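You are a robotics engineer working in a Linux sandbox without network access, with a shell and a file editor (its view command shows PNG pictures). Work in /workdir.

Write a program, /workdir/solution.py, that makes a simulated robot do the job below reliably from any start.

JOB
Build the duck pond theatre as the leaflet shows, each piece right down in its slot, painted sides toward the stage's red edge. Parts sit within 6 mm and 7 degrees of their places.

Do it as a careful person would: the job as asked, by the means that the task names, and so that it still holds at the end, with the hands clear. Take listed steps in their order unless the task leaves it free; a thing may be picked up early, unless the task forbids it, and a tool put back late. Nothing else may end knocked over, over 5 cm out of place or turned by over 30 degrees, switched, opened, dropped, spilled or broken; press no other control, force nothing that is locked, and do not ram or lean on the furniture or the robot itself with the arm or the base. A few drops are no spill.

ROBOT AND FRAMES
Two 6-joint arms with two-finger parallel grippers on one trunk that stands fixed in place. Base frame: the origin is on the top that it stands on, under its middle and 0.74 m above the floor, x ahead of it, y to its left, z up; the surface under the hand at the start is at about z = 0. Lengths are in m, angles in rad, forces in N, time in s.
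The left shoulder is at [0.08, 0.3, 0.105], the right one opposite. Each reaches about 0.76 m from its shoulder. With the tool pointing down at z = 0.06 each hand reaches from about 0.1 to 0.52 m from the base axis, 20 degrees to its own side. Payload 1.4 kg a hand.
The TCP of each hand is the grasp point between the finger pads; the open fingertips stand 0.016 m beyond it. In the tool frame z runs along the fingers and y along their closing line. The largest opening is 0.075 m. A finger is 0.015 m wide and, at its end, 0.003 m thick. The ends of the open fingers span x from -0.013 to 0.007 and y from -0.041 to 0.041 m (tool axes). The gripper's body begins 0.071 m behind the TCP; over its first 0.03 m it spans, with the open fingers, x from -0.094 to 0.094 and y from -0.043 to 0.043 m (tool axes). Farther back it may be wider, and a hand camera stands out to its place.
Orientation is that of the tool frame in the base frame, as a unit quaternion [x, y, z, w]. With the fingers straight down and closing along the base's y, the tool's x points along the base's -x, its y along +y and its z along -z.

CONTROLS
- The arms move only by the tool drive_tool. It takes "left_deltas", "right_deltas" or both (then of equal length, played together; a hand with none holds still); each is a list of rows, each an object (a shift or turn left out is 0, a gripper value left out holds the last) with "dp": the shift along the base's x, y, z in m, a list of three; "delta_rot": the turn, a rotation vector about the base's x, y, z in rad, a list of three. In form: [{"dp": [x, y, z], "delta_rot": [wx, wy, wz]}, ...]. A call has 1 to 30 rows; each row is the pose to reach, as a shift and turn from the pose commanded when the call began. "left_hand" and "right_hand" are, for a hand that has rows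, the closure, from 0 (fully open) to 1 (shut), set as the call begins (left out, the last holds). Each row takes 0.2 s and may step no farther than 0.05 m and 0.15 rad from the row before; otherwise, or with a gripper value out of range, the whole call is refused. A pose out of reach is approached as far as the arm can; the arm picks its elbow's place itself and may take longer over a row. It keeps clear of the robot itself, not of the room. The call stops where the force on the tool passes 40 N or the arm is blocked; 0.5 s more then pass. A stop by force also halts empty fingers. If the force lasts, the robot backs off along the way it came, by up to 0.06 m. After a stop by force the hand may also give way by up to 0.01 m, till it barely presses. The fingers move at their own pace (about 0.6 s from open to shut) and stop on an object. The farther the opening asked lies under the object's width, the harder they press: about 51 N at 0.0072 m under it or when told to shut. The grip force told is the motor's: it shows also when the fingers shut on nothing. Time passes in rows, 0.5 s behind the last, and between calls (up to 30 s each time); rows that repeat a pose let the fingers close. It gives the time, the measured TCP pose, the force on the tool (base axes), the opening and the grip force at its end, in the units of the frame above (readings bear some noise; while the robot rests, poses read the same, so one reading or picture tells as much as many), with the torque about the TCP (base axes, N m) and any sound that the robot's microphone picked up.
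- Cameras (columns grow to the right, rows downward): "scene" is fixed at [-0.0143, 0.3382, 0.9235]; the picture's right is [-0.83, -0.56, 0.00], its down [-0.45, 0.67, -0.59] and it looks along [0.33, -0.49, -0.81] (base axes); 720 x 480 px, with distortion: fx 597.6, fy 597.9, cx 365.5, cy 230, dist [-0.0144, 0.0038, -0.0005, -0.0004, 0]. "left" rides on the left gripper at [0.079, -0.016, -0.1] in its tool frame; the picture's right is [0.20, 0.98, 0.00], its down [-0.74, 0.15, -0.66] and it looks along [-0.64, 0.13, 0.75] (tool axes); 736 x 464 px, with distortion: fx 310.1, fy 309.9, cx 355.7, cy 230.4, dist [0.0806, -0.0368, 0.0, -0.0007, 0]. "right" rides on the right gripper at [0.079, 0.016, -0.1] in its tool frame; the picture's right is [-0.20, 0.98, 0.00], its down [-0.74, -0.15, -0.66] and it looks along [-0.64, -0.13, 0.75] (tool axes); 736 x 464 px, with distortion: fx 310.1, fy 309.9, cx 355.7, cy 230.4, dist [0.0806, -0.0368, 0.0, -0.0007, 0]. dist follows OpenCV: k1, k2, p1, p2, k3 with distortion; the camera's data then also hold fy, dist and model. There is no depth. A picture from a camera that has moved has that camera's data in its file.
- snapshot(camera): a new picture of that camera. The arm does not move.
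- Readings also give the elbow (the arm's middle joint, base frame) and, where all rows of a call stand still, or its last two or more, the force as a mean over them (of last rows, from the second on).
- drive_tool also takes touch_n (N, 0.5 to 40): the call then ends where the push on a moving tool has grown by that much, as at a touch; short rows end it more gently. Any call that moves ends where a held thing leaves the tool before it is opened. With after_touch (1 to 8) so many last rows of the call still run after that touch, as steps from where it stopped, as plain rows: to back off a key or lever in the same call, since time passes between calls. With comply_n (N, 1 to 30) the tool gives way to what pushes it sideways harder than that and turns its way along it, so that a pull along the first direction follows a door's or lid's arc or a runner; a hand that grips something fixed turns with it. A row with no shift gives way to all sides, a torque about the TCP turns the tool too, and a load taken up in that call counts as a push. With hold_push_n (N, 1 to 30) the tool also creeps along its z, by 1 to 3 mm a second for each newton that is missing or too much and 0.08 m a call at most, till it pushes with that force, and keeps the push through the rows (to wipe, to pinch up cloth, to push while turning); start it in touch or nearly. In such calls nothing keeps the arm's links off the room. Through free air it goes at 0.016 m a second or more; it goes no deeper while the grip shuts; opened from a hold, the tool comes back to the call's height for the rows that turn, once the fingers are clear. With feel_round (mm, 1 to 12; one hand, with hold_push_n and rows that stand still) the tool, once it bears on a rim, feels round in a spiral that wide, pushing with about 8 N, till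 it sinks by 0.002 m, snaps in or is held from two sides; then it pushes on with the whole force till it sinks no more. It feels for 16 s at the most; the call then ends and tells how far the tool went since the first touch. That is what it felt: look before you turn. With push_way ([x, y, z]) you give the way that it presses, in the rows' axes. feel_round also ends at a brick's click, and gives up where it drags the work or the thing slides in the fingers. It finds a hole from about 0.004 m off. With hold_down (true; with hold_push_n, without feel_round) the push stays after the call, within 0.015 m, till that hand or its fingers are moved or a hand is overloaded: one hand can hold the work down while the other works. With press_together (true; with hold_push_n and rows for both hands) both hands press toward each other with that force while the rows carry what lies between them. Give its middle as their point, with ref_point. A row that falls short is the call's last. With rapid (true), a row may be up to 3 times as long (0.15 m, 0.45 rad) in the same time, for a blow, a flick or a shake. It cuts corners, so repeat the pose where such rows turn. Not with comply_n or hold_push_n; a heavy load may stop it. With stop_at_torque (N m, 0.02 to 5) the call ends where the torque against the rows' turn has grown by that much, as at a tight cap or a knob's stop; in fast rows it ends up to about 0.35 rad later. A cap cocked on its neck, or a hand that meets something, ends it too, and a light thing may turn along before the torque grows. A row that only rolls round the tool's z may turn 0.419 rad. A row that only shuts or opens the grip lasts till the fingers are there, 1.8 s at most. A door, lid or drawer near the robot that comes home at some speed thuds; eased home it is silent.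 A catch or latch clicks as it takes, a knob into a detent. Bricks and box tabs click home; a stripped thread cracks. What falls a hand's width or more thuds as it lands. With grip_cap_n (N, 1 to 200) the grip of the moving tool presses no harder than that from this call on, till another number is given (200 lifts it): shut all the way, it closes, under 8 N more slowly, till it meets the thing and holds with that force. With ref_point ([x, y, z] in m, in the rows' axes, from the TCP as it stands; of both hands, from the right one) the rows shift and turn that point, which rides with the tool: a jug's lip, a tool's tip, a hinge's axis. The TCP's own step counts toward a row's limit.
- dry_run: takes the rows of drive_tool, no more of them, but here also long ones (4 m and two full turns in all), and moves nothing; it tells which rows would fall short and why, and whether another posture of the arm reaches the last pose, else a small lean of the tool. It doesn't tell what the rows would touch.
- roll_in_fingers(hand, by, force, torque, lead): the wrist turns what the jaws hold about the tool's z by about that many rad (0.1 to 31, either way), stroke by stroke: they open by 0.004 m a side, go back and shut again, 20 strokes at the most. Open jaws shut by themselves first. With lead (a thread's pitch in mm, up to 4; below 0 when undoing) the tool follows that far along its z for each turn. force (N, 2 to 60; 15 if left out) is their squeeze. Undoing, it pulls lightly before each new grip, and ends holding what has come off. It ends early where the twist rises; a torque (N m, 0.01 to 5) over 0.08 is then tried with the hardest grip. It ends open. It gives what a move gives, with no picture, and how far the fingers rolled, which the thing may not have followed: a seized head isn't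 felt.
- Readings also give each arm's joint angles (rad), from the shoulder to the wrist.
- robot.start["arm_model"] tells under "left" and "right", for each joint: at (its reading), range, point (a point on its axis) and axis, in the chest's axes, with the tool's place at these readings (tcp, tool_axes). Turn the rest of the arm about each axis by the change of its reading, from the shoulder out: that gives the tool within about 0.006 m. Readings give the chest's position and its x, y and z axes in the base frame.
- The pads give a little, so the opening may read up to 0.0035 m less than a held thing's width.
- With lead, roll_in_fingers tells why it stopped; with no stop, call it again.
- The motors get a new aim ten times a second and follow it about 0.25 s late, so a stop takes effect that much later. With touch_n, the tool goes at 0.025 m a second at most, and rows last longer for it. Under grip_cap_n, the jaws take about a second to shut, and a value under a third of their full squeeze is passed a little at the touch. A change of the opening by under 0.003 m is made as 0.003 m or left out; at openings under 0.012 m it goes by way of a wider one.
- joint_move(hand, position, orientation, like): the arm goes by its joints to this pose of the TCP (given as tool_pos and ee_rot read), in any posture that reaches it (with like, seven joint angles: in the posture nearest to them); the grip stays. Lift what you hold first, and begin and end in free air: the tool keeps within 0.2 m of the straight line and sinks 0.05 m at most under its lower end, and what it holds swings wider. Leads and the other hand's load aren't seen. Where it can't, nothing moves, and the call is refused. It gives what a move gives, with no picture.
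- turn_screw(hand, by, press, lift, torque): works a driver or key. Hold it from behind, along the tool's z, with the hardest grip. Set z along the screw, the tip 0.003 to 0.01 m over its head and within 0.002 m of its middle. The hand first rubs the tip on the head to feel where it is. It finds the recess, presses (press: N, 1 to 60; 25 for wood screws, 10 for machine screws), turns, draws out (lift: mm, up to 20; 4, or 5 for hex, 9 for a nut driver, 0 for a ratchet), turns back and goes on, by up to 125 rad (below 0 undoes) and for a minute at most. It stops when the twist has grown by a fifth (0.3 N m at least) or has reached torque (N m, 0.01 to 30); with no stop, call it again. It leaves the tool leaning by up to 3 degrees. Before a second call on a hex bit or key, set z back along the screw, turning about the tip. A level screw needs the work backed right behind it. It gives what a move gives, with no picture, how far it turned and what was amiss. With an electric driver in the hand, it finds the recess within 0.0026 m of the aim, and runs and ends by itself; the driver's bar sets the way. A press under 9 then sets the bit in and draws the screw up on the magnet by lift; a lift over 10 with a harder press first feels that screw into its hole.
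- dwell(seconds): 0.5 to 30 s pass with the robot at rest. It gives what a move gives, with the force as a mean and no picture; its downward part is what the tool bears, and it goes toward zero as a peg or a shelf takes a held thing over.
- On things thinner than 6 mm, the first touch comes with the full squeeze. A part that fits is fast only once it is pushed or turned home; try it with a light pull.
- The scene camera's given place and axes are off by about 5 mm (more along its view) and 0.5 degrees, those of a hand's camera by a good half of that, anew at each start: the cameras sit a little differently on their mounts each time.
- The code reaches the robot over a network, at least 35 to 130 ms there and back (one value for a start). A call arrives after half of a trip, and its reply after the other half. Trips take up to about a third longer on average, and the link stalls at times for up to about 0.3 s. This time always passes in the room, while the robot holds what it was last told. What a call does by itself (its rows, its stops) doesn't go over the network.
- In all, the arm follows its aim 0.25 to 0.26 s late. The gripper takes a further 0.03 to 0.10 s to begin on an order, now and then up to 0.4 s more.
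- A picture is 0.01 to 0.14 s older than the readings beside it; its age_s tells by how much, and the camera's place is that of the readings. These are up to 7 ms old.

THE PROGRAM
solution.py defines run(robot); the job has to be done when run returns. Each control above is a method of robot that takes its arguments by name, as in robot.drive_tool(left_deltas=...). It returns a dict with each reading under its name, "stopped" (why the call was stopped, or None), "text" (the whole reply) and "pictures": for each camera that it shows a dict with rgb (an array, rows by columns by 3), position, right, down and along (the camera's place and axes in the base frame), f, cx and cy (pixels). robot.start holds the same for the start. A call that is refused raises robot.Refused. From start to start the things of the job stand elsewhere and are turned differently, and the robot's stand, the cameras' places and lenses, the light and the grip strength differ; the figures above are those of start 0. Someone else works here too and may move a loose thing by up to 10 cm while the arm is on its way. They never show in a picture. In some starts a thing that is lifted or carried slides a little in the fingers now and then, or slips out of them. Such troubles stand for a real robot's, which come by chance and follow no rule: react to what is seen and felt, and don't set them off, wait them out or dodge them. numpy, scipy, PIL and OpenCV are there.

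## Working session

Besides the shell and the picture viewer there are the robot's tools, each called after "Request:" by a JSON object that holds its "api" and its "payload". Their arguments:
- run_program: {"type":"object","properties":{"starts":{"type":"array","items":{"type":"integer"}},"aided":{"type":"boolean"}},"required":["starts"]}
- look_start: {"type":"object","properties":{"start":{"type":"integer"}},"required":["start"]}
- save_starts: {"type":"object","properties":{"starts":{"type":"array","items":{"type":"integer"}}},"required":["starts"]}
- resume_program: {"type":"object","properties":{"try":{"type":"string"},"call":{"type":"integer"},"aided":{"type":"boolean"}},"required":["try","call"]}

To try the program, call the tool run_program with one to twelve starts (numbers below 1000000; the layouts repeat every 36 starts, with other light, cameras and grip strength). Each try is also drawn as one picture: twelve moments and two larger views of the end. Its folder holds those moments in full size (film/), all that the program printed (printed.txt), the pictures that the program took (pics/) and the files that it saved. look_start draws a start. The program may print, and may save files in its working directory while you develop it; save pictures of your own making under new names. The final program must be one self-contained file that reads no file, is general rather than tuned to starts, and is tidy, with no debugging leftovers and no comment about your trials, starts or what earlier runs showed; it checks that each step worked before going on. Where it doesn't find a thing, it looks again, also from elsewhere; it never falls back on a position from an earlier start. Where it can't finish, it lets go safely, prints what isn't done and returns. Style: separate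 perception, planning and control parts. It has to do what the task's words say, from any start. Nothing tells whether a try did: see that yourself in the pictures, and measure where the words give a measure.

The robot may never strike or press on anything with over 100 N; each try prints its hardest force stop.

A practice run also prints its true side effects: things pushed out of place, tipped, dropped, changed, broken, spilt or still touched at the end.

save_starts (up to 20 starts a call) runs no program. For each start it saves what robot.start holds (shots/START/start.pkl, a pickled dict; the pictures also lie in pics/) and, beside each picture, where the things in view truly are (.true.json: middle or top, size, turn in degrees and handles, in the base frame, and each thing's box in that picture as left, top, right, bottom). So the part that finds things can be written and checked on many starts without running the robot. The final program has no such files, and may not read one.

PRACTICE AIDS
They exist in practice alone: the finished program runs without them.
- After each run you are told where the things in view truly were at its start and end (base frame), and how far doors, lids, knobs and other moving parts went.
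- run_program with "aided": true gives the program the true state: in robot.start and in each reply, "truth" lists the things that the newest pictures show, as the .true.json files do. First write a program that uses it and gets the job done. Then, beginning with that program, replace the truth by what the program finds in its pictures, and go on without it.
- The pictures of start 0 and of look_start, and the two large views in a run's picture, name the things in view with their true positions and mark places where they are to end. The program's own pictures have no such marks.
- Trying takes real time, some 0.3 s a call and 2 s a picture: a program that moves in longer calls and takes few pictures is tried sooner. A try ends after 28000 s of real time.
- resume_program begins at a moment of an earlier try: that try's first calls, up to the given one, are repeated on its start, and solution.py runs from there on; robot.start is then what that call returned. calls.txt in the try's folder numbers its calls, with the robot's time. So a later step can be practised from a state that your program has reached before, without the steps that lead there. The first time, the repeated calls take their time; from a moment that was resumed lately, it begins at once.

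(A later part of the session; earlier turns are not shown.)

```bash
cd /workdir; ls; wc -l src/*; cat dev/build.py; cat src/p0_head.py; cat src/p9_job.py
```

```text
dev
pics
runs
shots
solution.py
src
start0
    21 src/p0_head.py
   264 src/p1_geometry.py
   177 src/p2_kit.py
   130 src/p3_robot.py
   281 src/p4_edges.py
   175 src/p4b_finder.py
   153 src/p5_belief.py
   345 src/p6_eyes.py
   507 src/p7_plan.py
   164 src/p8_control.py
   537 src/p9_job.py
  2754 total
import glob,re,ast,sys
src="\n\n".join(open(f).read().strip()+"\n" for f in sorted(glob.glob("/workdir/src/p*.py")))
tree=ast.parse(src); drop=set()
for node in ast.walk(tree):
    if isinstance(node,ast.Expr) and any(getattr(n,'id','') in('SAY','REPORT','STEP') for n in ast.walk(node)):
        drop|=set(range(node.lineno,node.end_lineno+1))
out="".join(l for k,l in enumerate(src.splitlines(True),1) if k not in drop)
compile(out,'solution','exec'); open(sys.argv[1] if len(sys.argv)>1 else '/workdir/solution.py','w').write(out); print(len(out.splitlines()),'lines')
"""Builds the duck pond theatre with two arms, guided by the hand cameras.

Parts: geometry, the kit's model, the robot's model, perception, planning, control, the job.
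Lengths are in metres unless a table says millimetres; poses are 4 x 4 matrices.
"""
import collections
import contextlib
import functools
import itertools

import cv2
import numpy as np
from scipy.linalg import block_diag
from scipy.ndimage import minimum_filter1d
from scipy.spatial.distance import cdist
from scipy.spatial.transform import Rotation

MM = 0.001
UP = np.array([0, 0, 1.0])
SIDE_LIGHT = 0.68
HANDS = ("left", "right")
# ======================================================================================
# The job
# ======================================================================================


class Builder:
    PARKED = np.array([-0.75, -0.35, 1.45, 1.1, 1.57, 0.0])
    MOST_STEPS = 24
    ROUGHLY = np.diag([1, 1, 0.5, 0.05, 0.05, 0.05])
    FEELERS = np.array([(0, 0), (0, 0), (1, 0), (-1, 0), (0, 1.3), (0, -1.3)]) * MM

    def __init__(self, robot):
        self.robot, self.world = robot, World()
        self.belief, self.eyes = self.world.belief, Eyes(robot, self.world)
        self.arms = {hand: Arm(robot, hand, self.belief) for hand in HANDS}
        self.rng = np.random.default_rng(1)

    # Moving about

    def space(self, hand, **options):
        held = self.world.held_by(hand)
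        return Space(self.world, hand, self.arms[hand].gap, held, held and self.belief[held.name], **options)

    def go(self, hand, q):
        if q is None or np.isnan(q).any():
            raise Trouble("the %s arm does not reach" % hand)
        arm, space = self.arms[hand], self.space(hand)
        path = Router(space, self.belief.joints(hand), q, self.rng).route()
        if path is None:
            raise Trouble("no free path for the %s arm" % hand)
        arm.travel(space, path)
        if arm.adrift and space.clearance(q[None])[0] > 0.02:
            arm.anchor()

    def park(self, hand):
        if np.abs(self.belief.joints(hand) - self.PARKED).max() > 0.15:
            self.go(hand, self.PARKED)

    def withdraw(self, hand, space):
        """Draws open fingers off what is between them."""
        arm, space.LEAST_MARGIN = self.arms[hand], 0.01
        out = space.way_out(arm.tool)[0]
        arm.glide(shifted(arm.tool, -0.035 * arm.tool[:3, 2] if out is None else out))

    # Looking

    def look(self, camera, *pieces):
        """Looks again where the stage is not as it should be, for the arm may still have been swinging.
        A hand sees what it holds edge on, so the other one is asked when that seems to have slid."""
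        board, stage = self.world.board, self.world.stage
        for _ in range(3):
            view = self.eyes.view(camera)
            sight = self.eyes.examine(view, *pieces)
            if view.jolted and self.world.holder(view.jolted) == camera:
                self.belief.loosen(view.jolted.name, self.world.jolt(view.jolted))
                self.look(other(camera), *pieces)
            if sight.get(stage, sight.get(board, True)):
                return sight
            SAY("fixture missed", sight.get(board), sight.get(stage))
            self.belief.note(self.robot.dwell(seconds=0.5))
        if stage in sight:
            stage.lost = True
            raise Trouble("the stage is not where it was")
        return sight

    def watch(self, hand, points, facing, pieces=(), space=None, **options):
        """Moves a hand to where it sees the points, and looks."""
        self.go(hand, choose_view(self.world, space or self.space(hand), hand, points, facing, self.rng, **options))
        return self.look(hand, *pieces)

    def survey(self, hand, pieces, distance=0.24):
        """Looks at the theatre from one side to see how these pieces stand in it. Tells of each whether it was there."""
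        self.park(other(hand))
        points = np.vstack([piece.outline(40 // len(pieces) + 3) for piece in pieces])
        self.watch(hand, points, (-0.9, -CHAINS[hand].side, 1), distance=distance, room=0.03)
        view, sight = self.eyes.last_view, {}
        for piece in pieces:
            self.belief.renew(piece.name, World.IN_SLOT if piece.part.hangs else World.TIPPED)
        for piece in pieces:
            sight[piece] = self.eyes.examine(view, piece, *self.world.bearers(piece), *self.world.riders(piece)).get(piece)
        SAY("survey", *["%s:%s/%.0f" % (p.name[:8], sight[p], 1000 * turn_vector(self.belief[p.name])[1]) for p in pieces])
        return sight

    def verify(self, piece):
        """Surveys a built-in piece closely from both sides; it is lost if it should show and does not."""
        sights = [self.survey(hand, [piece], 0.18)[piece] for hand in HANDS]
        piece.lost = False in sights and True not in sights

    def review(self, hand, pieces):
        for piece, seen in self.survey(hand, pieces).items():
            if seen is False:
                self.verify(piece)

    def locate(self, thing, views=()):
        """Finds a thing wherever it is: from above, then where it seems to be or last was, then all over the table,
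        till it is plain in two pictures of the hands' cameras and the last one has changed nothing."""
        patch = np.array(list(itertools.product((-0.07, 0, 0.07), (-0.1, 0, 0.1), [0.01])))
        spots = itertools.cycle([thing.middle * (1, 1, 0), *itertools.product((0.14, -0.04, -0.2), (-0.25, 0, 0.25), [0])])
        views, size = collections.deque(views, 7), np.linalg.norm(thing.shape.high - thing.shape.low)
        if thing.lost and not views:
            for hand in HANDS:
                self.park(hand)
            views.append(self.eyes.view("scene"))
            self.eyes.examine(views[0])
        for side in np.resize((0.7, -0.7, 0), 14):
            before, plain = thing.outline(40), self.eyes.find(views, thing) if views else []
            SAY("locate", thing.name, len(views), len(plain), thing.middle * 1000, turn_vector(thing.pose) * 57.3)
            if sum(view.camera in HANDS for view in plain) >= 2 and np.abs(thing.outline(40) - before).max() < 0.004:
                return
            points = patch + next(spots) if thing.lost else thing.outline(40)
            hands = [hand for hand in HANDS if not self.world.held_by(hand)]
            hand = min(hands, key=lambda hand: abs(self.belief.stand(hand)[1, 3] + CHAINS[hand].foot[1] - points[:, 1].mean() - 0.2 * side))
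            self.park(other(hand))
            self.watch(hand, points, (-0.7, side, 1), distance=0.26 if thing.lost else np.clip(size, 0.17, 0.26), room=0.03)
            views.append(self.eyes.last_view)
        thing.lost = True
        raise Trouble("the %s is not to be found" % thing.name)

    def find_kit(self):
        """Finds the board and parks the arms. Where the fixed camera does not show it well, the hands look from above."""
        found = self.eyes.find_board("scene")
        for hand, arm in self.arms.items():
            arm.anchor()
            self.eyes.calibrate_mount(hand)
            arm.glide(shifted(arm.tool, 0.03 * UP), 0.02)
            self.park(hand)
        for hand in HANDS:
            if not found:
                self.go(hand, choose_view(self.world, self.space(hand), hand, self.world.stage.outline(20), UP, self.rng, 0.36, 0.039))
                found = self.eyes.find_board(hand)
                self.park(hand)
        if not found:
            raise Trouble("the kit is not in sight")

    def prepare(self):
        """Finds the board and the leaflet, learns the errors of the arms and cameras, and finds what lies loose."""
        self.find_kit()
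        staged, views = self.look("scene").get(self.world.stage), [self.eyes.last_view]
        self.eyes.find(views, self.world.leaflet)
        if not staged:
            self.locate(self.world.stage)
        for hand, arm in self.arms.items():
            side = -CHAINS[hand].side
            for (x, y), (u, v), distance in (((0.03, 0.12), (-0.3, 0.2), 0.33), ((0, 0), (0, 1), 0.25), ((0.03, 0.2), (-0.8, -0.3), 0.25)):
                spots = np.array(list(itertools.product((-0.08, 0, 0.08), (-0.1, 0, 0.1), [0.03]))) + (x, side * y, 0)
                self.watch(hand, spots, (u, side * v, 1), distance=distance, room=0.039)
                views.append(self.eyes.last_view)
                if arm.gap > 0.05:
                    arm.grip(0.014, 5)
                    self.eyes.calibrate_mount(hand)
            self.park(hand)
        self.eyes.find(views, self.world.leaflet)
        SAY("leaflet", self.world.leaflet.lost, self.world.leaflet.pose[:3, 3] * 1000)
        for piece in filter(self.world.is_loose, self.world.pieces.values()):
            self.locate(piece, views)

    def feel(self, piece):
        """Makes sure by the gap between the fingers that the piece is still there."""
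        hand = self.world.holder(piece)
        if self.arms[hand].gap < 0.0015:
            self.world.suppose(piece, pose(piece.middle * (1, 1, 0), piece.rests[0]), 0.05)
            piece.lost = True
            raise Trouble("the %s has slipped out of the %s hand" % (piece.name, hand))

    def watch_held(self, piece, facing, heading):
        """Looks at a held piece with the other hand's camera, and at its seat if it is heading there by these joint angles."""
        hand = other(self.world.holder(piece))
        space, points = self.space(hand), self.world.landmarks(piece) if heading else piece.outline(40)
        for q in heading:
            space.beside(q)
        distance = max(0.15, 0.75 * np.ptp(points, axis=0).max())
        return self.watch(hand, points, piece.pose[:3, :3] @ facing, (piece, *self.world.bearers(piece)), space, distance=distance).get(piece)

    def check_grip(self, piece, heading=()):
        """Finds how the piece sits in its hand now."""
        for slide, facing in ((0.006, (-1, 0, 0.5)), (0.012, (-1, 0, 1.2)), (0.015, (1, 0, 1))):
            self.feel(piece)
            self.belief.let_slip(piece.name, spread(slide, 0, slide, 0, 10 * slide, 0))
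            if self.watch_held(piece, facing, heading) or slide > 0.01 and self.eyes.find_swung(self.eyes.last_view, piece):
                self.look(self.world.holder(piece), piece, *self.world.bearers(piece))
                return
        raise Trouble("the %s is not to be seen in the hand" % piece.name)

    def look_both(self, piece):
        """Tells whether the piece is where it is thought to be, or None if neither camera can tell.
        The camera of a hand that holds it has the worse view."""
        near = (piece, *self.world.bearers(piece))
        sights = [self.look(hand, *near).get(piece) for hand in sorted(HANDS, key=lambda hand: hand == self.world.holder(piece))]
        return next((seen for seen in sights if seen is not None), None)

    # Taking

    def reach(self, piece, grasp):
        """Brings the open fingers round the piece; round the edges of a lying one, down to what it lies on."""
        hand, arm = grasp.hand, self.arms[grasp.hand]
        SAY("grasp", piece.name, grasp.hand, grasp.tool[:3, 2], carry(grasp.tool, PINCH) * 1000, grasp.width)
        if abs(arm.gap - grasp.open_gap) > 0.0025:
            arm.grip(grasp.open_gap)
        space, planned = self.space(hand), piece.pose
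        space.LEAST_MARGIN = 0.02
        out = space.way_out(planned @ grasp.tool)[0]
        if out is None:
            raise Trouble("no way for the fingers to the %s" % piece.name)
        self.go(hand, space.solve(shifted(planned @ grasp.tool, out)))
        missing = self.look(hand, piece).get(piece) is False
        if missing or np.linalg.norm(piece.pose[:3, 3] - planned[:3, 3]) > 0.012:
            piece.lost = missing and not self.world.holder(piece)
            raise Trouble("the %s is not where it was" % piece.name)
        weights = np.diag([0.5, 1, 0.5, 0.03, 0.03, 0.03]) @ np.kron(np.eye(2), arm.tool[:3, :3].T)
        arm.settle(shifted(grasp.aim(piece.pose, planned), out), weights, 0.002, 2)
        arm.glide(grasp.aim(piece.pose, planned))
        self.look(hand, piece)
        arm.settle(grasp.aim(piece.pose, planned), weights, 0.0012, 3)
        if not grasp.by_faces:
            arm.glide(shifted(arm.tool, -(self.space(hand, without=[piece]).depth(arm.tool) + 0.006) * UP), 0.002)

    def close_on(self, piece, grasp):
        arm = self.arms[grasp.hand]
        self.reach(piece, grasp)
        arm.grip(0, 6 if grasp.by_faces else 9, 200 if grasp.by_faces else 20)
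        SAY("shut", difference(arm.tool, piece.pose @ grasp.tool), arm.gap, grasp.width)
        if abs(arm.gap + 0.001 - grasp.width) > (0.003 if grasp.by_faces else 0.008) or arm.gap < 0.0015:
            raise Trouble("the fingers have missed the %s" % piece.name)

    def steady(self, piece):
        """Stands a piece that leans in its slot upright, between fingers that all but close."""
        grasp = choose_steadying(self.world, piece)
        if grasp is None:
            raise Trouble("no way to stand the %s upright" % piece.name)
        arm = self.arms[grasp.hand]
        self.park(other(grasp.hand))
        self.reach(piece, grasp)
        arm.grip(grasp.width + 0.002, 6)
        arm.grip(grasp.open_gap - 0.01)
        self.belief.reset(piece.name, World.TIPPED, piece.part.seat, "stage")
        self.withdraw(grasp.hand, self.space(grasp.hand))

    def shove(self, piece, grasp, shift):
        """Pushes a lying piece sideways with one of the open fingers."""
        arm, slack = self.arms[grasp.hand], 0.9 * Grasp.OPENING * unit(shift)
        self.park(other(grasp.hand))
        self.reach(piece, grasp)
        arm.glide(shifted(arm.tool, shift + slack - 0.005 * UP), 0.002)
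        SAY("shoved", difference(arm.tool, piece.pose @ grasp.tool), shift * 1000)
        self.world.suppose(piece, shifted(piece.pose, shift), 0.005)
        arm.glide(shifted(arm.tool, 0.03 * UP - slack))

    def drag(self, piece, grasp, shift):
        """Draws a lying piece along by its edges, and lets go."""
        arm = self.arms[grasp.hand]
        self.park(other(grasp.hand))
        self.close_on(piece, grasp)
        arm.glide(shifted(arm.tool, 0.002 * UP), 0.002)
        arm.glide(shifted(arm.tool, shift), 0.005)
        arm.grip(grasp.open_gap, 6)
        self.world.suppose(piece, shifted(piece.pose, shift), 0.005)
        arm.glide(shifted(arm.tool, 0.03 * UP))

    def take(self, piece, grasp):
        arm = self.arms[grasp.hand]
        self.park(other(grasp.hand))
        self.close_on(piece, grasp)
        self.belief.loosen(piece.name, World.IN_SLOT)
        self.belief.hand_over(piece.name, grasp.hand)
        lifted = shifted(arm.tool, (piece.part.gate + 0.008) * UP)
        arm.glide(lifted, 0.003)
        if arm.tool[2, 3] < lifted[2, 3] - 0.003:
            arm.glide(shifted(lifted, 0.002 * UP), 0.003)
        self.belief.loosen("board", spread(0.0002, 0.0002, 0, 0, 0, 0.0005))
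        self.belief.lay_flat(piece.name, *grasp.plane)
        if not grasp.by_faces:
            self.belief.let_slip(piece.name, spread(0.002, 0.001, 0.003, 0.06, 0.04, 0.06))
        self.belief.let_slip(piece.name, spread(0.002, 0, 0.002, 0, 0.02, 0))
        self.feel(piece)
        self.look(grasp.hand, piece)
        SAY("grip", difference(self.belief[piece.name], inverse(grasp.tool)))

    def pass_on(self, piece, grasp):
        giver = self.arms[other(grasp.hand)]
        self.park(grasp.hand)
        self.go(giver.hand, grasp.offer)
        self.check_grip(piece)
        self.close_on(piece, grasp)
        self.feel(piece)
        self.belief.hand_over(piece.name, grasp.hand)
        giver.grip(giver.gap + Grasp.OPENING + 0.001)
        self.belief.lay_flat(piece.name, *grasp.plane)
        self.withdraw(giver.hand, self.space(giver.hand))
        self.park(giver.hand)

    # Setting in

    def tool_for(self, piece, height, offset=0.0, seat=None):
        seat = self.world.goal(piece) if seat is None else seat
        return seat @ piece.part.way_in(height, offset) @ inverse(self.belief[piece.name])

    def bring(self, piece):
        """Carries the piece to the roomiest height from which it can sink straight to its seat.
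        Tells some joint angles on the way down."""
        hand, part = self.world.holder(piece), piece.part
        space, yielding = self.space(hand, alone=True), self.space(hand, alone=True).near_seat(piece)
        space.LEAST_MARGIN = yielding.LEAST_MARGIN = 0.02
        q = space.solve(np.array([self.tool_for(piece, part.gate + rise, part.offset) for rise in np.arange(0.006, 0.06, 0.004)]))
        room = np.where(np.minimum.accumulate(yielding.clearance(q)) > -0.002, np.minimum(space.clearance(q), 0.022), -1)
        self.park(other(hand))
        self.go(hand, q[np.argmax(room - 1e-4 * np.arange(len(q)))])
        return [angles for angles in (q[0], space.solve(self.tool_for(piece, 0))) if np.isfinite(angles).all()]

    def look_in_hand(self, piece, slip):
        """Looks with both cameras at a held piece that may have slid this far, and at what is to bear it."""
        self.feel(piece)
        self.belief.let_slip(piece.name, spread(np.array([1, 0.12, 1, 3, 10, 3]) * slip))
        for bearer in self.world.bearers(piece):
            self.belief.loosen(bearer.name, World.TIPPED / 4 if piece.part.hangs else 400 * slip * World.IN_SLOT)
        return self.look_both(piece)

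    def line_up(self, piece, feeler):
        """Sets the piece's tip on the arc that leads through its gate. Tells how far the shoulder has to turn."""
        arm, part = self.arms[self.world.holder(piece)], piece.part
        tip = pose((0, 0, -part.gate))
        for trims in range(9):
            point = self.belief[piece.name] @ tip
            rate = arm.rates(point)[:, 1]
            way = rate / -rate[2]
            entry = shifted(self.world.goal(piece) @ part.way_in(part.gate - 0.001, part.offset) @ tip, (*feeler, 0))
            aim = nudged(entry, -0.006 * way)
            miss = difference(arm.tool @ point, aim)
            weights = np.diag([1, 0.8, 0.25 if miss[2] < 0 else 0.1, max(0.02, 0.3 * part.span),
                               0.028 if part.lean[0] else 0.015, max(0.015, part.span)])
            weights[:, 2] += weights @ (way * (1, 1, 0, 1, 1, 1))
            if np.linalg.norm(weights @ miss) < 0.0006 + 0.00005 * trims or trims == 8:
                SAY("lined", miss, trims, way * MM ** 0)
                return max(miss[2] + 0.011, 0.005) / -rate[2]
            arm.trim(aim, weights, point)
            self.look(arm.hand, piece, *self.world.bearers(piece))

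    def pass_gate(self, piece, heading):
        """Lines the piece up over its gate and lets it plunge through. Where it catches, lifts it and aims anew,
        also with a look from the side."""
        arm, gate, offset = self.arms[self.world.holder(piece)], piece.part.gate, piece.part.offset
        for attempt, feeler in enumerate(self.FEELERS):
            arm.settle(self.tool_for(piece, gate + 0.006, offset), self.ROUGHLY, 0.004, 1)
            if attempt == 1:
                self.belief.let_slip(piece.name, spread(0.001, 0.0002, 0.001, 0.005, 0.01, 0.003))
                self.look(other(arm.hand), piece, *self.world.bearers(piece))
                self.watch_held(piece, (-1, CHAINS[arm.hand].side, 0.7), heading)
            if not self.look_in_hand(piece, 0.001):
                raise Trouble("the %s has moved in the fingers" % piece.name)
            arm.plunge(self.line_up(piece, feeler))
            SAY("plunged", self.world.offsets(piece).ravel(), attempt)
            if self.world.height(piece) > gate - 0.0035:
                arm.glide(self.tool_for(piece, gate - 0.007, offset), 0.003)
                SAY("pushed", self.world.offsets(piece).ravel())
            self.belief.loosen("stage", World.BRUSHED)
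            if self.world.height(piece) < gate - 0.0035:
                return
        raise Trouble("the %s does not go in" % piece.name)

    def hook_on(self, piece):
        """Brings the piece's front up to its bearer, so that the hook passes behind that on the way down."""
        arm, ready = self.arms[self.world.holder(piece)], False
        for press in np.array([0.3, 0.3, 0.8, 0.5, 1.2, 0.5, 1.5, 0.5]) * MM:
            arm.glide(self.tool_for(piece, 0.0105 if ready else 0.018, press), 0.002)
            self.look_in_hand(piece, 0.0005)
            SAY("hook", ready, self.world.standoff(piece) * 1000, self.world.height(piece) * 1000, turn_vector(self.world.bearers(piece)[0].pose)[1])
            if self.world.standoff(piece) < -0.006:
                break
            if self.world.height(piece) < 0.0135:
                return
            ready = self.world.standoff(piece) > -0.0011
        raise Trouble("the %s does not hook on" % piece.name)

    def sink_in_notch(self, piece):
        """Lets a hooked piece plunge into its notch. It is never lifted far, for its hook would draw the bearer out."""
        arm, lean = self.arms[self.world.holder(piece)], piece.part.lean[0]
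        for attempt, feeler in enumerate(np.array([0, 0, 1, -1, 1.8, -1.8]) * MM):
            seat = pose(self.world.leaning(piece, lean)[:3, 3], self.world.goal(piece)[:3, :3])
            if attempt or np.linalg.norm((self.tool_for(piece, 0.0105, 0, seat) - arm.tool)[:3, 3]) > 0.004:
                arm.glide(self.tool_for(piece, 0.0105, 0, seat), 0.002)
            self.look_in_hand(piece, 0.0015)
            if self.world.standoff(piece) < -0.0045:
                raise Trouble("the %s's hook is not behind its bearer" % piece.name)
            for _ in range(3):
                point, offsets = self.belief[piece.name], self.world.offsets(piece).mean(0)
                rate = arm.rates(point)[:, 1]
                miss = offsets[1] - (offsets[2] - NOTCH_DEPTH * MM) * rate[1] / rate[2] - feeler
                SAY("notch", offsets * 1000, miss * 1000, turn_vector(piece.pose)[1], turn_vector(self.world.bearers(piece)[0].pose)[1])
                if abs(miss) < 0.0005:
                    break
                arm.trim(shifted(arm.tool @ point, (0, -miss, 0)), np.diag([0.3, 1, 0.4, 0.02, 0.02, 0.01]), point)
                self.look(arm.hand, piece, *self.world.bearers(piece))
            arm.plunge(max(self.world.height(piece) + 0.001, 0.005) / -rate[2])
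            SAY("plunged", self.world.offsets(piece).ravel(), attempt)
            if self.world.height(piece) < 0.0055:
                return

    def set_in(self, piece):
        hand, bearers = self.world.holder(piece), self.world.bearers(piece)
        arm = self.arms[hand]
        heading = self.bring(piece)
        self.check_grip(piece, heading)
        if not can_set_in(self.world, piece):
            return
        self.pass_gate(piece, heading)
        if piece.part.hangs:
            self.hook_on(piece)
            self.sink_in_notch(piece)
            upright = shifted(self.world.leaning(piece, 0.005), self.world.offsets(piece).mean(0) * (0, 1, 0))
            arm.glide(upright @ inverse(self.belief[piece.name]), 0.002)
            self.belief.reset(bearers[0].name, World.TIPPED, bearers[0].part.seat, "stage")
        else:
            arm.glide(self.tool_for(piece, 0), 0.003)
        seen = self.look_in_hand(piece, 0.002)
        SAY("sunk", self.world.offsets(piece).ravel(), seen, turn_vector(piece.pose)[1])
        home = self.world.standoff(piece) > -0.0045 if piece.part.hangs else self.world.is_seated(piece, piece.part.gate - 0.003)
        if seen is False or not home:
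            raise Trouble("the %s is not down in its seat" % piece.name)
        self.belief.hand_over(piece.name, piece.part.carrier)
        arm.grip(thickness(piece) + Grasp.RELEASE)
        self.withdraw(hand, self.space(hand).near_seat(piece))
        self.belief.loosen("stage", World.BRUSHED)
        self.belief.loosen(piece.name, spread(0.001, 0.001, 0.003, 0.02, 0.03, 0.01))
        for bearer in bearers:
            self.belief.loosen(bearer.name, World.IN_SLOT)
        seen = self.look_both(piece)
        SAY("left", self.world.offsets(piece).ravel(), seen, turn_vector(piece.pose)[1])
        self.review(other(hand), self.world.touchy(piece))

    def put_down(self, piece):
        """Lays a piece that cannot be built in on the table."""
        hand = self.world.holder(piece)
        arm, space = self.arms[hand], self.space(hand)
        tool = choose_rest(space, self.rng)
        self.go(hand, None if tool is None else space.solve(tool))
        arm.glide(shifted(tool, -0.022 * UP), 0.003)
        self.belief.hand_over(piece.name, None)
        arm.grip(arm.gap + 0.03, 6)
        self.withdraw(hand, self.space(hand))

    # The whole

    def come_clear(self):
        """After a step has failed: lifts what is held out of its slot and draws empty hands back."""
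        for arm in self.arms.values():
            arm.back_off()
        for hand, arm in sorted(self.arms.items(), key=lambda item: bool(self.world.held_by(item[0]))):
            space = self.space(hand)
            space.LEAST_MARGIN = 0
            if self.world.held_by(hand):
                room = space.clearance(space.line(arm.tool, 0.04 * UP))
                arm.glide(shifted(arm.tool, 0.004 * np.argmax(np.minimum(room, 0.006)) * UP), 0.003)
            elif space.clearance(self.belief.joints(hand)[None])[0] < 0.006:
                arm.grip(arm.gap + 0.006)
                self.withdraw(hand, self.space(hand))

    def attempt(self, step, *arguments, tries=1):
        """Does a step, and comes clear each time that it fails. Tells whether it worked."""
        for _ in range(tries):
            try:
                step(*arguments)
                return True
            except (Trouble, self.robot.Refused) as trouble:
                print("A step failed:", trouble)
                if step != self.come_clear:
                    self.attempt(self.come_clear, tries=2)
        return False

    def pick_up(self, piece):
        """Takes a piece. One that has to be taken by its edges may first be slid to where the fingers get a better hold."""
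        grasp = choose_grasp(self.world, piece, self.rng)
        if self.world.is_loose(piece) and not (grasp and (grasp.by_faces or bites_well(self.world, piece, grasp))):
            if shove := choose_shove(self.world, piece, self.rng):
                return self.shove(piece, *shove)
        if grasp is None:
            raise Trouble("no way to grasp the %s" % piece.name)
        shift = None if grasp.by_faces else choose_drag(self.world, piece, grasp)
        return self.take(piece, grasp) if shift is None else self.drag(piece, grasp, shift)

    def change_hands(self, piece):
        """Where the other hand finds no way to take the piece, looks at it anew, and at last lays it down."""
        for _ in range(3):
            if grasp := choose_grasp(self.world, piece, self.rng):
                return self.pass_on(piece, grasp)
            self.check_grip(piece)
        return self.put_down(piece)

    def advance(self, piece):
        """Does the next thing that the piece needs."""
        world = self.world
        if world.stage.lost:
            self.locate(world.stage)
        if world.holder(piece):
            self.feel(piece)
            return self.set_in(piece) if can_set_in(world, piece) else self.change_hands(piece)
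        if world.is_built_in(piece):
            self.verify(piece)
        if piece.lost or world.is_loose(piece):
            self.locate(piece)
        if world.is_done(piece):
            return None
        if world.is_built_in(piece) and world.is_seated(piece):
            leaner = world.bearers(piece)[0] if piece.part.hangs else piece
            self.steady(leaner)
            return self.review(self.rng.choice(HANDS), world.touchy(leaner))
        return self.pick_up(piece)

    def inspect(self):
        for hand in HANDS:
            self.review(hand, list(filter(self.world.is_built_in, self.world.pieces.values())))

    def build(self):
        """Builds the pieces in, and mends what a last look from both sides finds amiss."""
        steps = collections.Counter()
        while unfinished := self.world.unfinished():
            piece = unfinished[0]
            steps[piece] += 1
            if steps[piece] > self.MOST_STEPS:
                return
            STEP(self, piece)
            self.attempt(self.advance, piece)
            if not self.world.unfinished():
                self.attempt(self.inspect, tries=2)

    def finish(self):
        for piece in filter(self.world.holder, self.world.pieces.values()):
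            self.put_down(piece)
        for hand in HANDS:
            self.park(hand)


def run(robot):
    builder = Builder(robot)
    if builder.attempt(builder.prepare, tries=3):
        builder.build()
    builder.attempt(builder.finish, tries=3)
    unfinished = [piece.name for piece in builder.world.unfinished()]
    print("Not done: " + ", ".join(unfinished) if unfinished else "The theatre is built.")
```

```bash
cd /workdir; cat src/p6_eyes.py
```

```text
# ======================================================================================
# Perception: the world as seen
# ======================================================================================


class Thing(Body):
    """A loose body, known to the belief by its name. Left to itself it rests with one of these leans."""

    def __init__(self, name, shape, leans, part=None):
        super().__init__(shape, np.eye(4))
        self.name, self.part, self.rests, self.lost = name, part, about(1, leans), False

    @property
    def middle(self):
        return carry(self.pose, (self.shape.low + self.shape.high) / 2)

    def outline(self, count):
        """So many points on its edges, in the board's frame."""
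        return carry(self.pose, self.shape.some(count))


class World:
    """The board, the stage, the pieces and the room, in the board's frame."""
    IN_SLOT = spread(0.0002, 0.0005, 0.0002, 0.003, 0.012, 0.008)
    TIPPED = spread(0.0002, 0.0005, 0.0004, 0.003, 0.04, 0.008)
    BRUSHED = spread(0.0006, 0.0006, 0, 0, 0, 0.004)

    def __init__(self):
        self.belief, kit = Belief(), kit_list()
        self.board, self.trunk = Body(board_shape(), np.eye(4)), Body(trunk_shape(), np.eye(4))
        self.rooms = {lost: Body(room_shape(lost), np.eye(4)) for lost in (False, True)}
        self.stage, self.leaflet = Thing("stage", stage_shape(kit), [0]), Thing("leaflet", leaflet_shape(), [LEAFLET_LEAN])
        self.pieces = {part.name: Thing(part.name, part.shape, [np.pi / 2, -np.pi / 2] + [0] * part.stands, part) for part in kit}
        self.things = [self.stage, self.leaflet, *self.pieces.values()]
        self.belief.reset("stage", 4 * self.BRUSHED, np.eye(4))
        self.belief.reset("leaflet", self.BRUSHED, pose((0.24, 0, 0), self.leaflet.rests[0]))
        self.leaflet.lost = True
        for part in kit:
            self.belief.reset(part.name, self.IN_SLOT + (4 * self.BRUSHED if part.rests_on else 0), part.rack)

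    def update(self):
        self.trunk.pose = inverse(self.belief["board"])
        for thing in self.things:
            thing.pose = self.belief.where(thing.name)

    def bodies(self):
        self.update()
        return [self.board] + [thing for thing in self.things if not thing.lost]

    def obstacles(self):
        """A lost thing counts where it was last thought to be."""
        self.update()
        return [self.rooms[self.leaflet.lost], self.trunk, self.board] + self.things

    def is_loose(self, thing):
        """Whether it is neither held nor in a slot."""
        racked = thing.part and not thing.part.stands and (np.abs(difference(thing.pose, thing.part.rack)) < [0.008] * 3 + [0.15] * 3).all()
        return not racked and self.belief.carriers[thing.name] is None

    def vagueness(self, thing, shift):
        """The covariance of a loose thing whose points are about so far off."""
        size, tilts = np.linalg.norm(thing.shape.high - thing.shape.low), thing.part is not None
        turns = spread(0, 0, 0, *(2 * shift / np.linalg.norm((thing.shape.high - thing.shape.low) * (1 - np.eye(3)), axis=1)))
        axes = block_diag(np.eye(3), thing.pose[:3, :3])
        covariance = spread(shift, shift, 0.4 * shift * tilts, 0, 0, 2 * shift / size) + tilts * axes @ turns @ axes.T
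        return swung(covariance, thing.pose[:3, 3] - thing.middle)

    def is_built_in(self, body):
        return body in self.pieces.values() and not body.lost and "stage" in self.belief.lineage(body.name)

    def touchy(self, piece):
        """The piece and those built in that tip at a touch."""
        return [each for each in self.pieces.values()
                if self.is_built_in(each) and (each is piece or each.shape.high[2] > 0.1 or each.part.rests_on)]

    def leaning(self, piece, lean):
        """The piece's seat when it, or what bears it, leans forward by this angle in the stage."""
        foot = pose((piece.part.seat[0, 3], 0, STAGE_TOP * MM))
        return self.belief.where("stage") @ foot @ pose(rotation=about(1, -lean)) @ inverse(foot) @ piece.part.seat

    def giving_way(self, body, piece, play):
        """The body as it stands once a hand at the piece's seat has brushed it aside in its slot."""
        side = np.sign(piece.part.seat[0, 3] - body.part.seat[0, 3]) if self.is_built_in(body) else 0
        return Body(body.shape, self.leaning(body, side * play)) if side else body

    def holder(self, piece):
        return self.belief.carriers[piece.name] if self.belief.carriers[piece.name] in HANDS else None

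    def is_pinched(self, piece):
        """Whether a hand holds it by its faces."""
        return self.holder(piece) and abs(self.belief[piece.name][1, 0]) > 0.7

    def held_by(self, hand):
        return next((piece for piece in self.pieces.values() if self.holder(piece) == hand), None)

    def bearers(self, piece):
        return [self.pieces[name] for name in piece.part.rests_on]

    def riders(self, piece):
        return [rider for rider in self.pieces.values() if self.belief.carriers[rider.name] == piece.name and not rider.lost]

    def goal(self, piece):
        """Where the piece belongs, given how the stage and the pieces that are to bear it stand now."""
        seat = piece.part.seat
        goal, bearers = self.belief.where("stage") @ seat, self.bearers(piece)
        places = [self.belief.where(bearer.name) @ inverse(bearer.part.seat) for bearer in bearers]
        if len(bearers) == 1:
            return pose((*(places[0] @ seat)[:2, 3], goal[2, 3]), goal[:3, :3])
        if len(bearers) == 2:
            ends = [carry(place, (*bearer.part.seat[:2, 3], seat[2, 3])) for place, bearer in zip(places, bearers)]
            across = ends[0] - ends[1]
            return pose((*np.mean(ends, 0)[:2], goal[2, 3]), about(2, np.arctan2(-across[0], across[1])))
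        return goal

    def usual_places(self, thing):
        if thing is self.leaflet:
            return [pose((0.235, y, 0), thing.rests[0]) for y in np.arange(-0.12, 0.121, 0.02)]
        return [thing.pose] + ([thing.part.rack, self.goal(thing)] if thing.part else [])

    def suppose(self, thing, frame, doubt):
        """Takes a thing to be at a pose in the board's frame; a loose one within about this distance."""
        self.belief.reset(thing.name, self.TIPPED, frame)
        if thing.part and self.is_seated(thing):
            self.belief.reset(thing.name, self.TIPPED, inverse(self.belief.frame(thing.part.carrier)) @ frame, thing.part.carrier)
        self.update()
        if self.is_loose(thing):
            self.belief.renew(thing.name, self.vagueness(thing, doubt))

    def offsets(self, piece):
        """How far the two ends of the piece's tabs are from where they belong."""
        ends = np.array([(0, 1, 0), (0, -1, 0)]) * piece.part.span
        return carry(self.belief.where(piece.name), ends) - carry(self.goal(piece), ends)

    def standoff(self, piece):
        """How far a piece that is to hang on its bearer is behind that, at the tip of its hook."""
        return carry(inverse(self.belief.where(piece.part.rests_on[0])) @ self.belief.where(piece.name), (0, 0, -HOOK_LENGTH * MM))[0]

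    def landmarks(self, piece):
        """What a camera should see while the piece goes in: the piece here and in its seat, and the two ends of that."""
        span, drop = piece.part.span, 0.03 * bool(piece.part.rests_on)
        ends = itertools.product([-0.012], np.add.outer((-span, span), (-0.005, 0.005)).ravel(), np.array([2, 4, 6, 8]) * MM - drop)
        return np.vstack([piece.outline(15), carry(self.goal(piece), np.vstack([piece.shape.some(20), *ends]))])

    def height(self, piece):
        return self.offsets(piece)[:, 2].max()

    def is_seated(self, piece, height=0.002):
        slant = np.linalg.norm(difference(self.belief.where(piece.name), self.goal(piece))[3:])
        return (np.abs(self.offsets(piece)) < (0.003, 0.003, height)).all() and slant < 0.11

    def overhang(self, piece):
        """How far leaning has taken the middle of a seated piece from its place."""
        middle = (piece.shape.low + piece.shape.high) / 2
        return abs(carry(inverse(self.leaning(piece, 0)) @ self.belief.where(piece.name), middle)[0] - middle[0])

    def is_done(self, piece):
        return self.is_built_in(piece) and self.is_seated(piece) and self.overhang(piece) < 0.0048

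    def unfinished(self):
        """The pieces that are not yet right: a held one first, then in the leaflet's order."""
        self.update()
        return sorted((piece for piece in self.pieces.values() if not self.is_done(piece)), key=lambda piece: not self.holder(piece))

    def jolt(self, thing):
        """The covariance of the jump that a thing makes when it slides in the fingers or is knocked."""
        if self.holder(thing):
            return self.belief.slip(thing.name, spread(0.005, 0, 0.005, 0, 0.07, 0))
        if self.is_loose(thing):
            return self.vagueness(thing, 0.005)
        return spread(0.0005, 0.001, 0.004, 0.04, 0.03, 0.01)

    def arm_balls(self, hand, q=None, gap=None):
        """The balls that fill an arm, as it stands or at other joint angles."""
        belief = self.belief
        return carry(belief.stand(hand), CHAINS[hand].balls(belief.joints(hand) if q is None else q, gap or belief.gaps[hand]))

    def read_balls(self, hand, q, gap=None):
        """The same balls in the base frame, where the robot takes them to be from its readings."""
        return CHAINS[hand].balls(q - self.belief.joint_errors(hand, q, np.zeros(6)), gap or self.belief.gaps[hand])


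Finding = collections.namedtuple("Finding", "merit pose plain")


class Eyes:
    """Takes pictures and corrects the belief by them."""
    CAMERA_NOISE = spread([0.0001] * 3, [0.0007] * 3)
    PIECE_NOISE = spread([0.00008] * 3, [0.0008] * 3)
    FAIR, LEAD = 0.45, 4

    def __init__(self, robot, world):
        self.robot, self.world, self.belief = robot, world, world.belief
        self.rng, self.last_view = np.random.default_rng(0), None

    def view(self, camera):
        view = View(self.robot.snapshot(camera=camera)["pictures"][camera])
        view.camera, view.jolted, self.last_view = camera, None, view
        return view

    def place(self, view):
        """Gives the view its camera's pose and marks what the arms hide."""
        view.pose, view.fingers = self.belief.where(view.camera), []
        view.cover[:] = np.inf
        for hand, chain in CHAINS.items():
            solid = np.ones(len(chain.radii), bool)
            if view.camera != "scene":
                solid[:len(chain.hand)] = chain.hand[:, 2] < (-0.05 if hand == view.camera else -0.04)
                view.fingers += finger_bodies(self.belief.tool(hand), self.belief.gaps[hand])
            balls = self.world.arm_balls(hand)
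            solid &= np.linalg.norm(balls - view.pose[:3, 3], axis=1) > chain.radii + 0.03
            view.cover_with(balls[solid], chain.radii[solid] + (0.005 if hand == view.camera else 0.008))

    def fit(self, view, targets, jolted=None, size=1):
        """Fits the targets to a view, perhaps allowing that one of them has jumped."""
        self.place(view)
        scene, things = self.world.bodies(), [target for target in targets if target is not self.world.board]
        rates, covariance = self.belief.rates([view.camera] + [thing.name for thing in things]), self.belief.covariance.copy()
        if jolted:
            block = self.belief.blocks[jolted.name]
            covariance[block, block] += size ** 2 * self.world.jolt(jolted)
        prior = rates @ covariance @ rates.T + block_diag(self.CAMERA_NOISE, *[self.PIECE_NOISE] * len(things))
        fit = Fit([view], targets, scene, [view, *things], prior)
        fit.hunt(self.rng)
        fit.refine()
        fit.evidence, fit.supports = (covariance, rates, prior), {target: fit.support(target) for target in targets}
        fit.leads = {target: fit.lead(target) for target in targets}
        fit.merit = sum((count * share + 6) / (count + 12) for count, share in fit.supports.values())
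        if jolted:
            fit.merit -= 0.05 + 4 / (fit.supports[jolted][0] + 12) if self.world.holder(jolted) else 0.2
        fit.jolted = jolted
        REPORT(fit, 0)
        return fit

    def best_fit(self, view, targets):
        """The plain fit, or one in which a target that fits poorly has jumped, if that is better by enough."""
        best = self.fit(view, targets)
        for target in sorted(targets, key=best.leads.get):
            loose = None if target is self.world.board else target
            for size in (1, 2.5):
                count, share = best.supports[target]
                if count > (60 if target is self.world.stage else 20) and share < (0.85 if loose and self.world.holder(loose) else 0.68):
                    best = max(best, self.fit(view, targets, loose, size), key=lambda fit: fit.merit)
        best.jolted and SAY("jolted", best.jolted.name)
        return best

    def take_in(self, fit):
        self.belief.covariance, fit.views[0].jolted = fit.evidence[0], fit.jolted
        self.belief.absorb(*fit.evidence[1:], fit.root @ fit.state, fit.covariance())
        self.world.update()

    def examine(self, view, *things):
        """Corrects the belief by a picture, unless the camera itself seems out of place.
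        Tells of each thing that shows clearly enough whether it was there."""
        board, stage = self.world.board, self.world.stage
        targets, sight = list(dict.fromkeys([board] + [stage] * (not stage.lost) + list(things))), {}
        while targets:
            best = self.best_fit(view, targets)
            seen = [target for target in targets if best.leads[target] > self.LEAD]
            if (board in sight or stage in sight) and not (board in seen or (stage in seen and best.jolted is not stage)):
                break
            missed = [target for target in targets if best.leads[target] < -self.LEAD * (8 if target is stage else 1)]
            if not missed:
                if seen:
                    self.take_in(best)
                sight.update(dict.fromkeys(seen, True))
                break
            worst = min(missed, key=lambda target: best.supports[target][1])
            sight[worst] = False
            targets.remove(worst)
        self.place(view)
        self.world.update()
        return sight

    def find(self, views, thing):
        """Looks for a thing all over some pictures and at its usual places. Tells those in which it is plain."""
        def trial(frame, doubt):
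            world.suppose(thing, frame, doubt)
            rates = self.belief.rates([thing.name])
            fit = Fit(views, [thing], scene + [thing], [thing], rates @ self.belief.covariance @ rates.T + self.PIECE_NOISE)
            fit.hunt(self.rng)
            count, share = fit.refine().support()
            colours = finder.score(thing.pose[None])[0] if finder else 1
            SAY("proposal", thing.name, count, share, colours, thing.middle * 1000, turn_vector(thing.pose) * 57.3)
            plain = [view for view in views if fit.lead(view=view) > self.LEAD]
            return Finding(count * (share - self.FAIR) * np.clip(colours / 0.08, 0, 1), thing.pose, plain)

        world, last, thing.lost = self.world, thing.pose, True
        scene = [body for body in world.bodies() if not (thing is world.stage and world.is_built_in(body))]
        ground = Ground([world.board, world.stage][:1 + bool(thing.part)])
        finder = None if thing is world.leaflet else Finder(views, thing.shape, scene, ground, self.rng)
        places = world.usual_places(thing) + (finder.proposals(thing.rests, 0.06 * bool(thing.part), 4) if finder else [])
        best = max(itertools.starmap(trial, itertools.product(places, (0.003, 0.007))), key=lambda finding: finding.merit)
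        for doubt in (0.002, 0.004) * 3:
            best = max(best, trial(best.pose, doubt), key=lambda finding: finding.merit)
        thing.lost = best.merit < self.LEAD
        world.suppose(thing, last if thing.lost else best.pose, 0.002)
        return [] if thing.lost else best.plain

    def find_swung(self, view, piece):
        """Looks for a held piece at all the angles that it may have swung to between the pads. Tells whether it was there."""
        def trial(angle):
            self.belief.reset(piece.name, World.IN_SLOT, pose(PINCH, about(1, angle)) @ pose(-PINCH) @ grip, hand)
            self.belief.let_slip(piece.name, spread(0.006, 0.001, 0.006, 0.04, 0.1, 0.04))
            return self.fit(view, [self.world.board, piece]).leads[piece]

        hand, grip = self.world.holder(piece), self.belief[piece.name]
        lead, angle = max((trial(angle), angle) for angle in np.linspace(-3, 3, 41))
        trial(angle if lead > self.LEAD else 0)
        SAY("swung", lead, angle)
        return self.examine(view, piece).get(piece)

    def calibrate_mount(self, hand):
        """Finds where the camera sits on the hand from the outline of the fingers."""
        view, name = self.view(hand), (hand, "mount")
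        fingers, chain = finger_bodies(np.eye(4), self.belief.gaps[hand]), CHAINS[hand]
        prior = self.belief.doubt(name) + 4 * self.CAMERA_NOISE
        best = None
        for _ in range(3):
            view.pose = self.belief[name]
            rear = chain.hand[:, 2] < -0.04
            view.cover_with(chain.hand_balls(self.belief.gaps[hand])[rear][:-7], chain.hand[rear, 3][:-7] + 0.01)
            fit = Fit([view], fingers, fingers, [view], prior)
            fit.hunt(self.rng)
            fit.refine()
            if best is None or fit.support()[1] > best.support()[1]:
                best = fit
            if best.support()[1] > 0.8:
                break
        REPORT(best, 0)
        if best.support()[1] > 0.55:
            self.belief.absorb(np.eye(len(self.belief.state))[self.belief.blocks[name]], prior, best.root @ best.state, best.covariance())
        return best.support()[1] > 0.55

    def find_board(self, camera):
        """Finds the board anywhere on the table: by its colours in the pictures of all cameras, then by its edges
        in the picture of this one."""
        views = {name: self.view(name) for name in ("scene", *HANDS)}
        self.belief.reset("scene", spread([0.006] * 3, [0.009] * 3), views["scene"].told)
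        self.belief.reset("board", np.zeros((6, 6)), np.eye(4))
        for view in views.values():
            self.place(view)
        frame = Ground([self.world.board, self.world.stage]).seek(views.values())
        SAY("board", frame[:3, 3] * 1000, turn_vector(frame)[2])
        self.belief.reset("board", spread(0.01, 0.01, 0.002, 0, 0, 0.025), frame)
        return self.examine(views[camera]).get(self.world.board, False)
```

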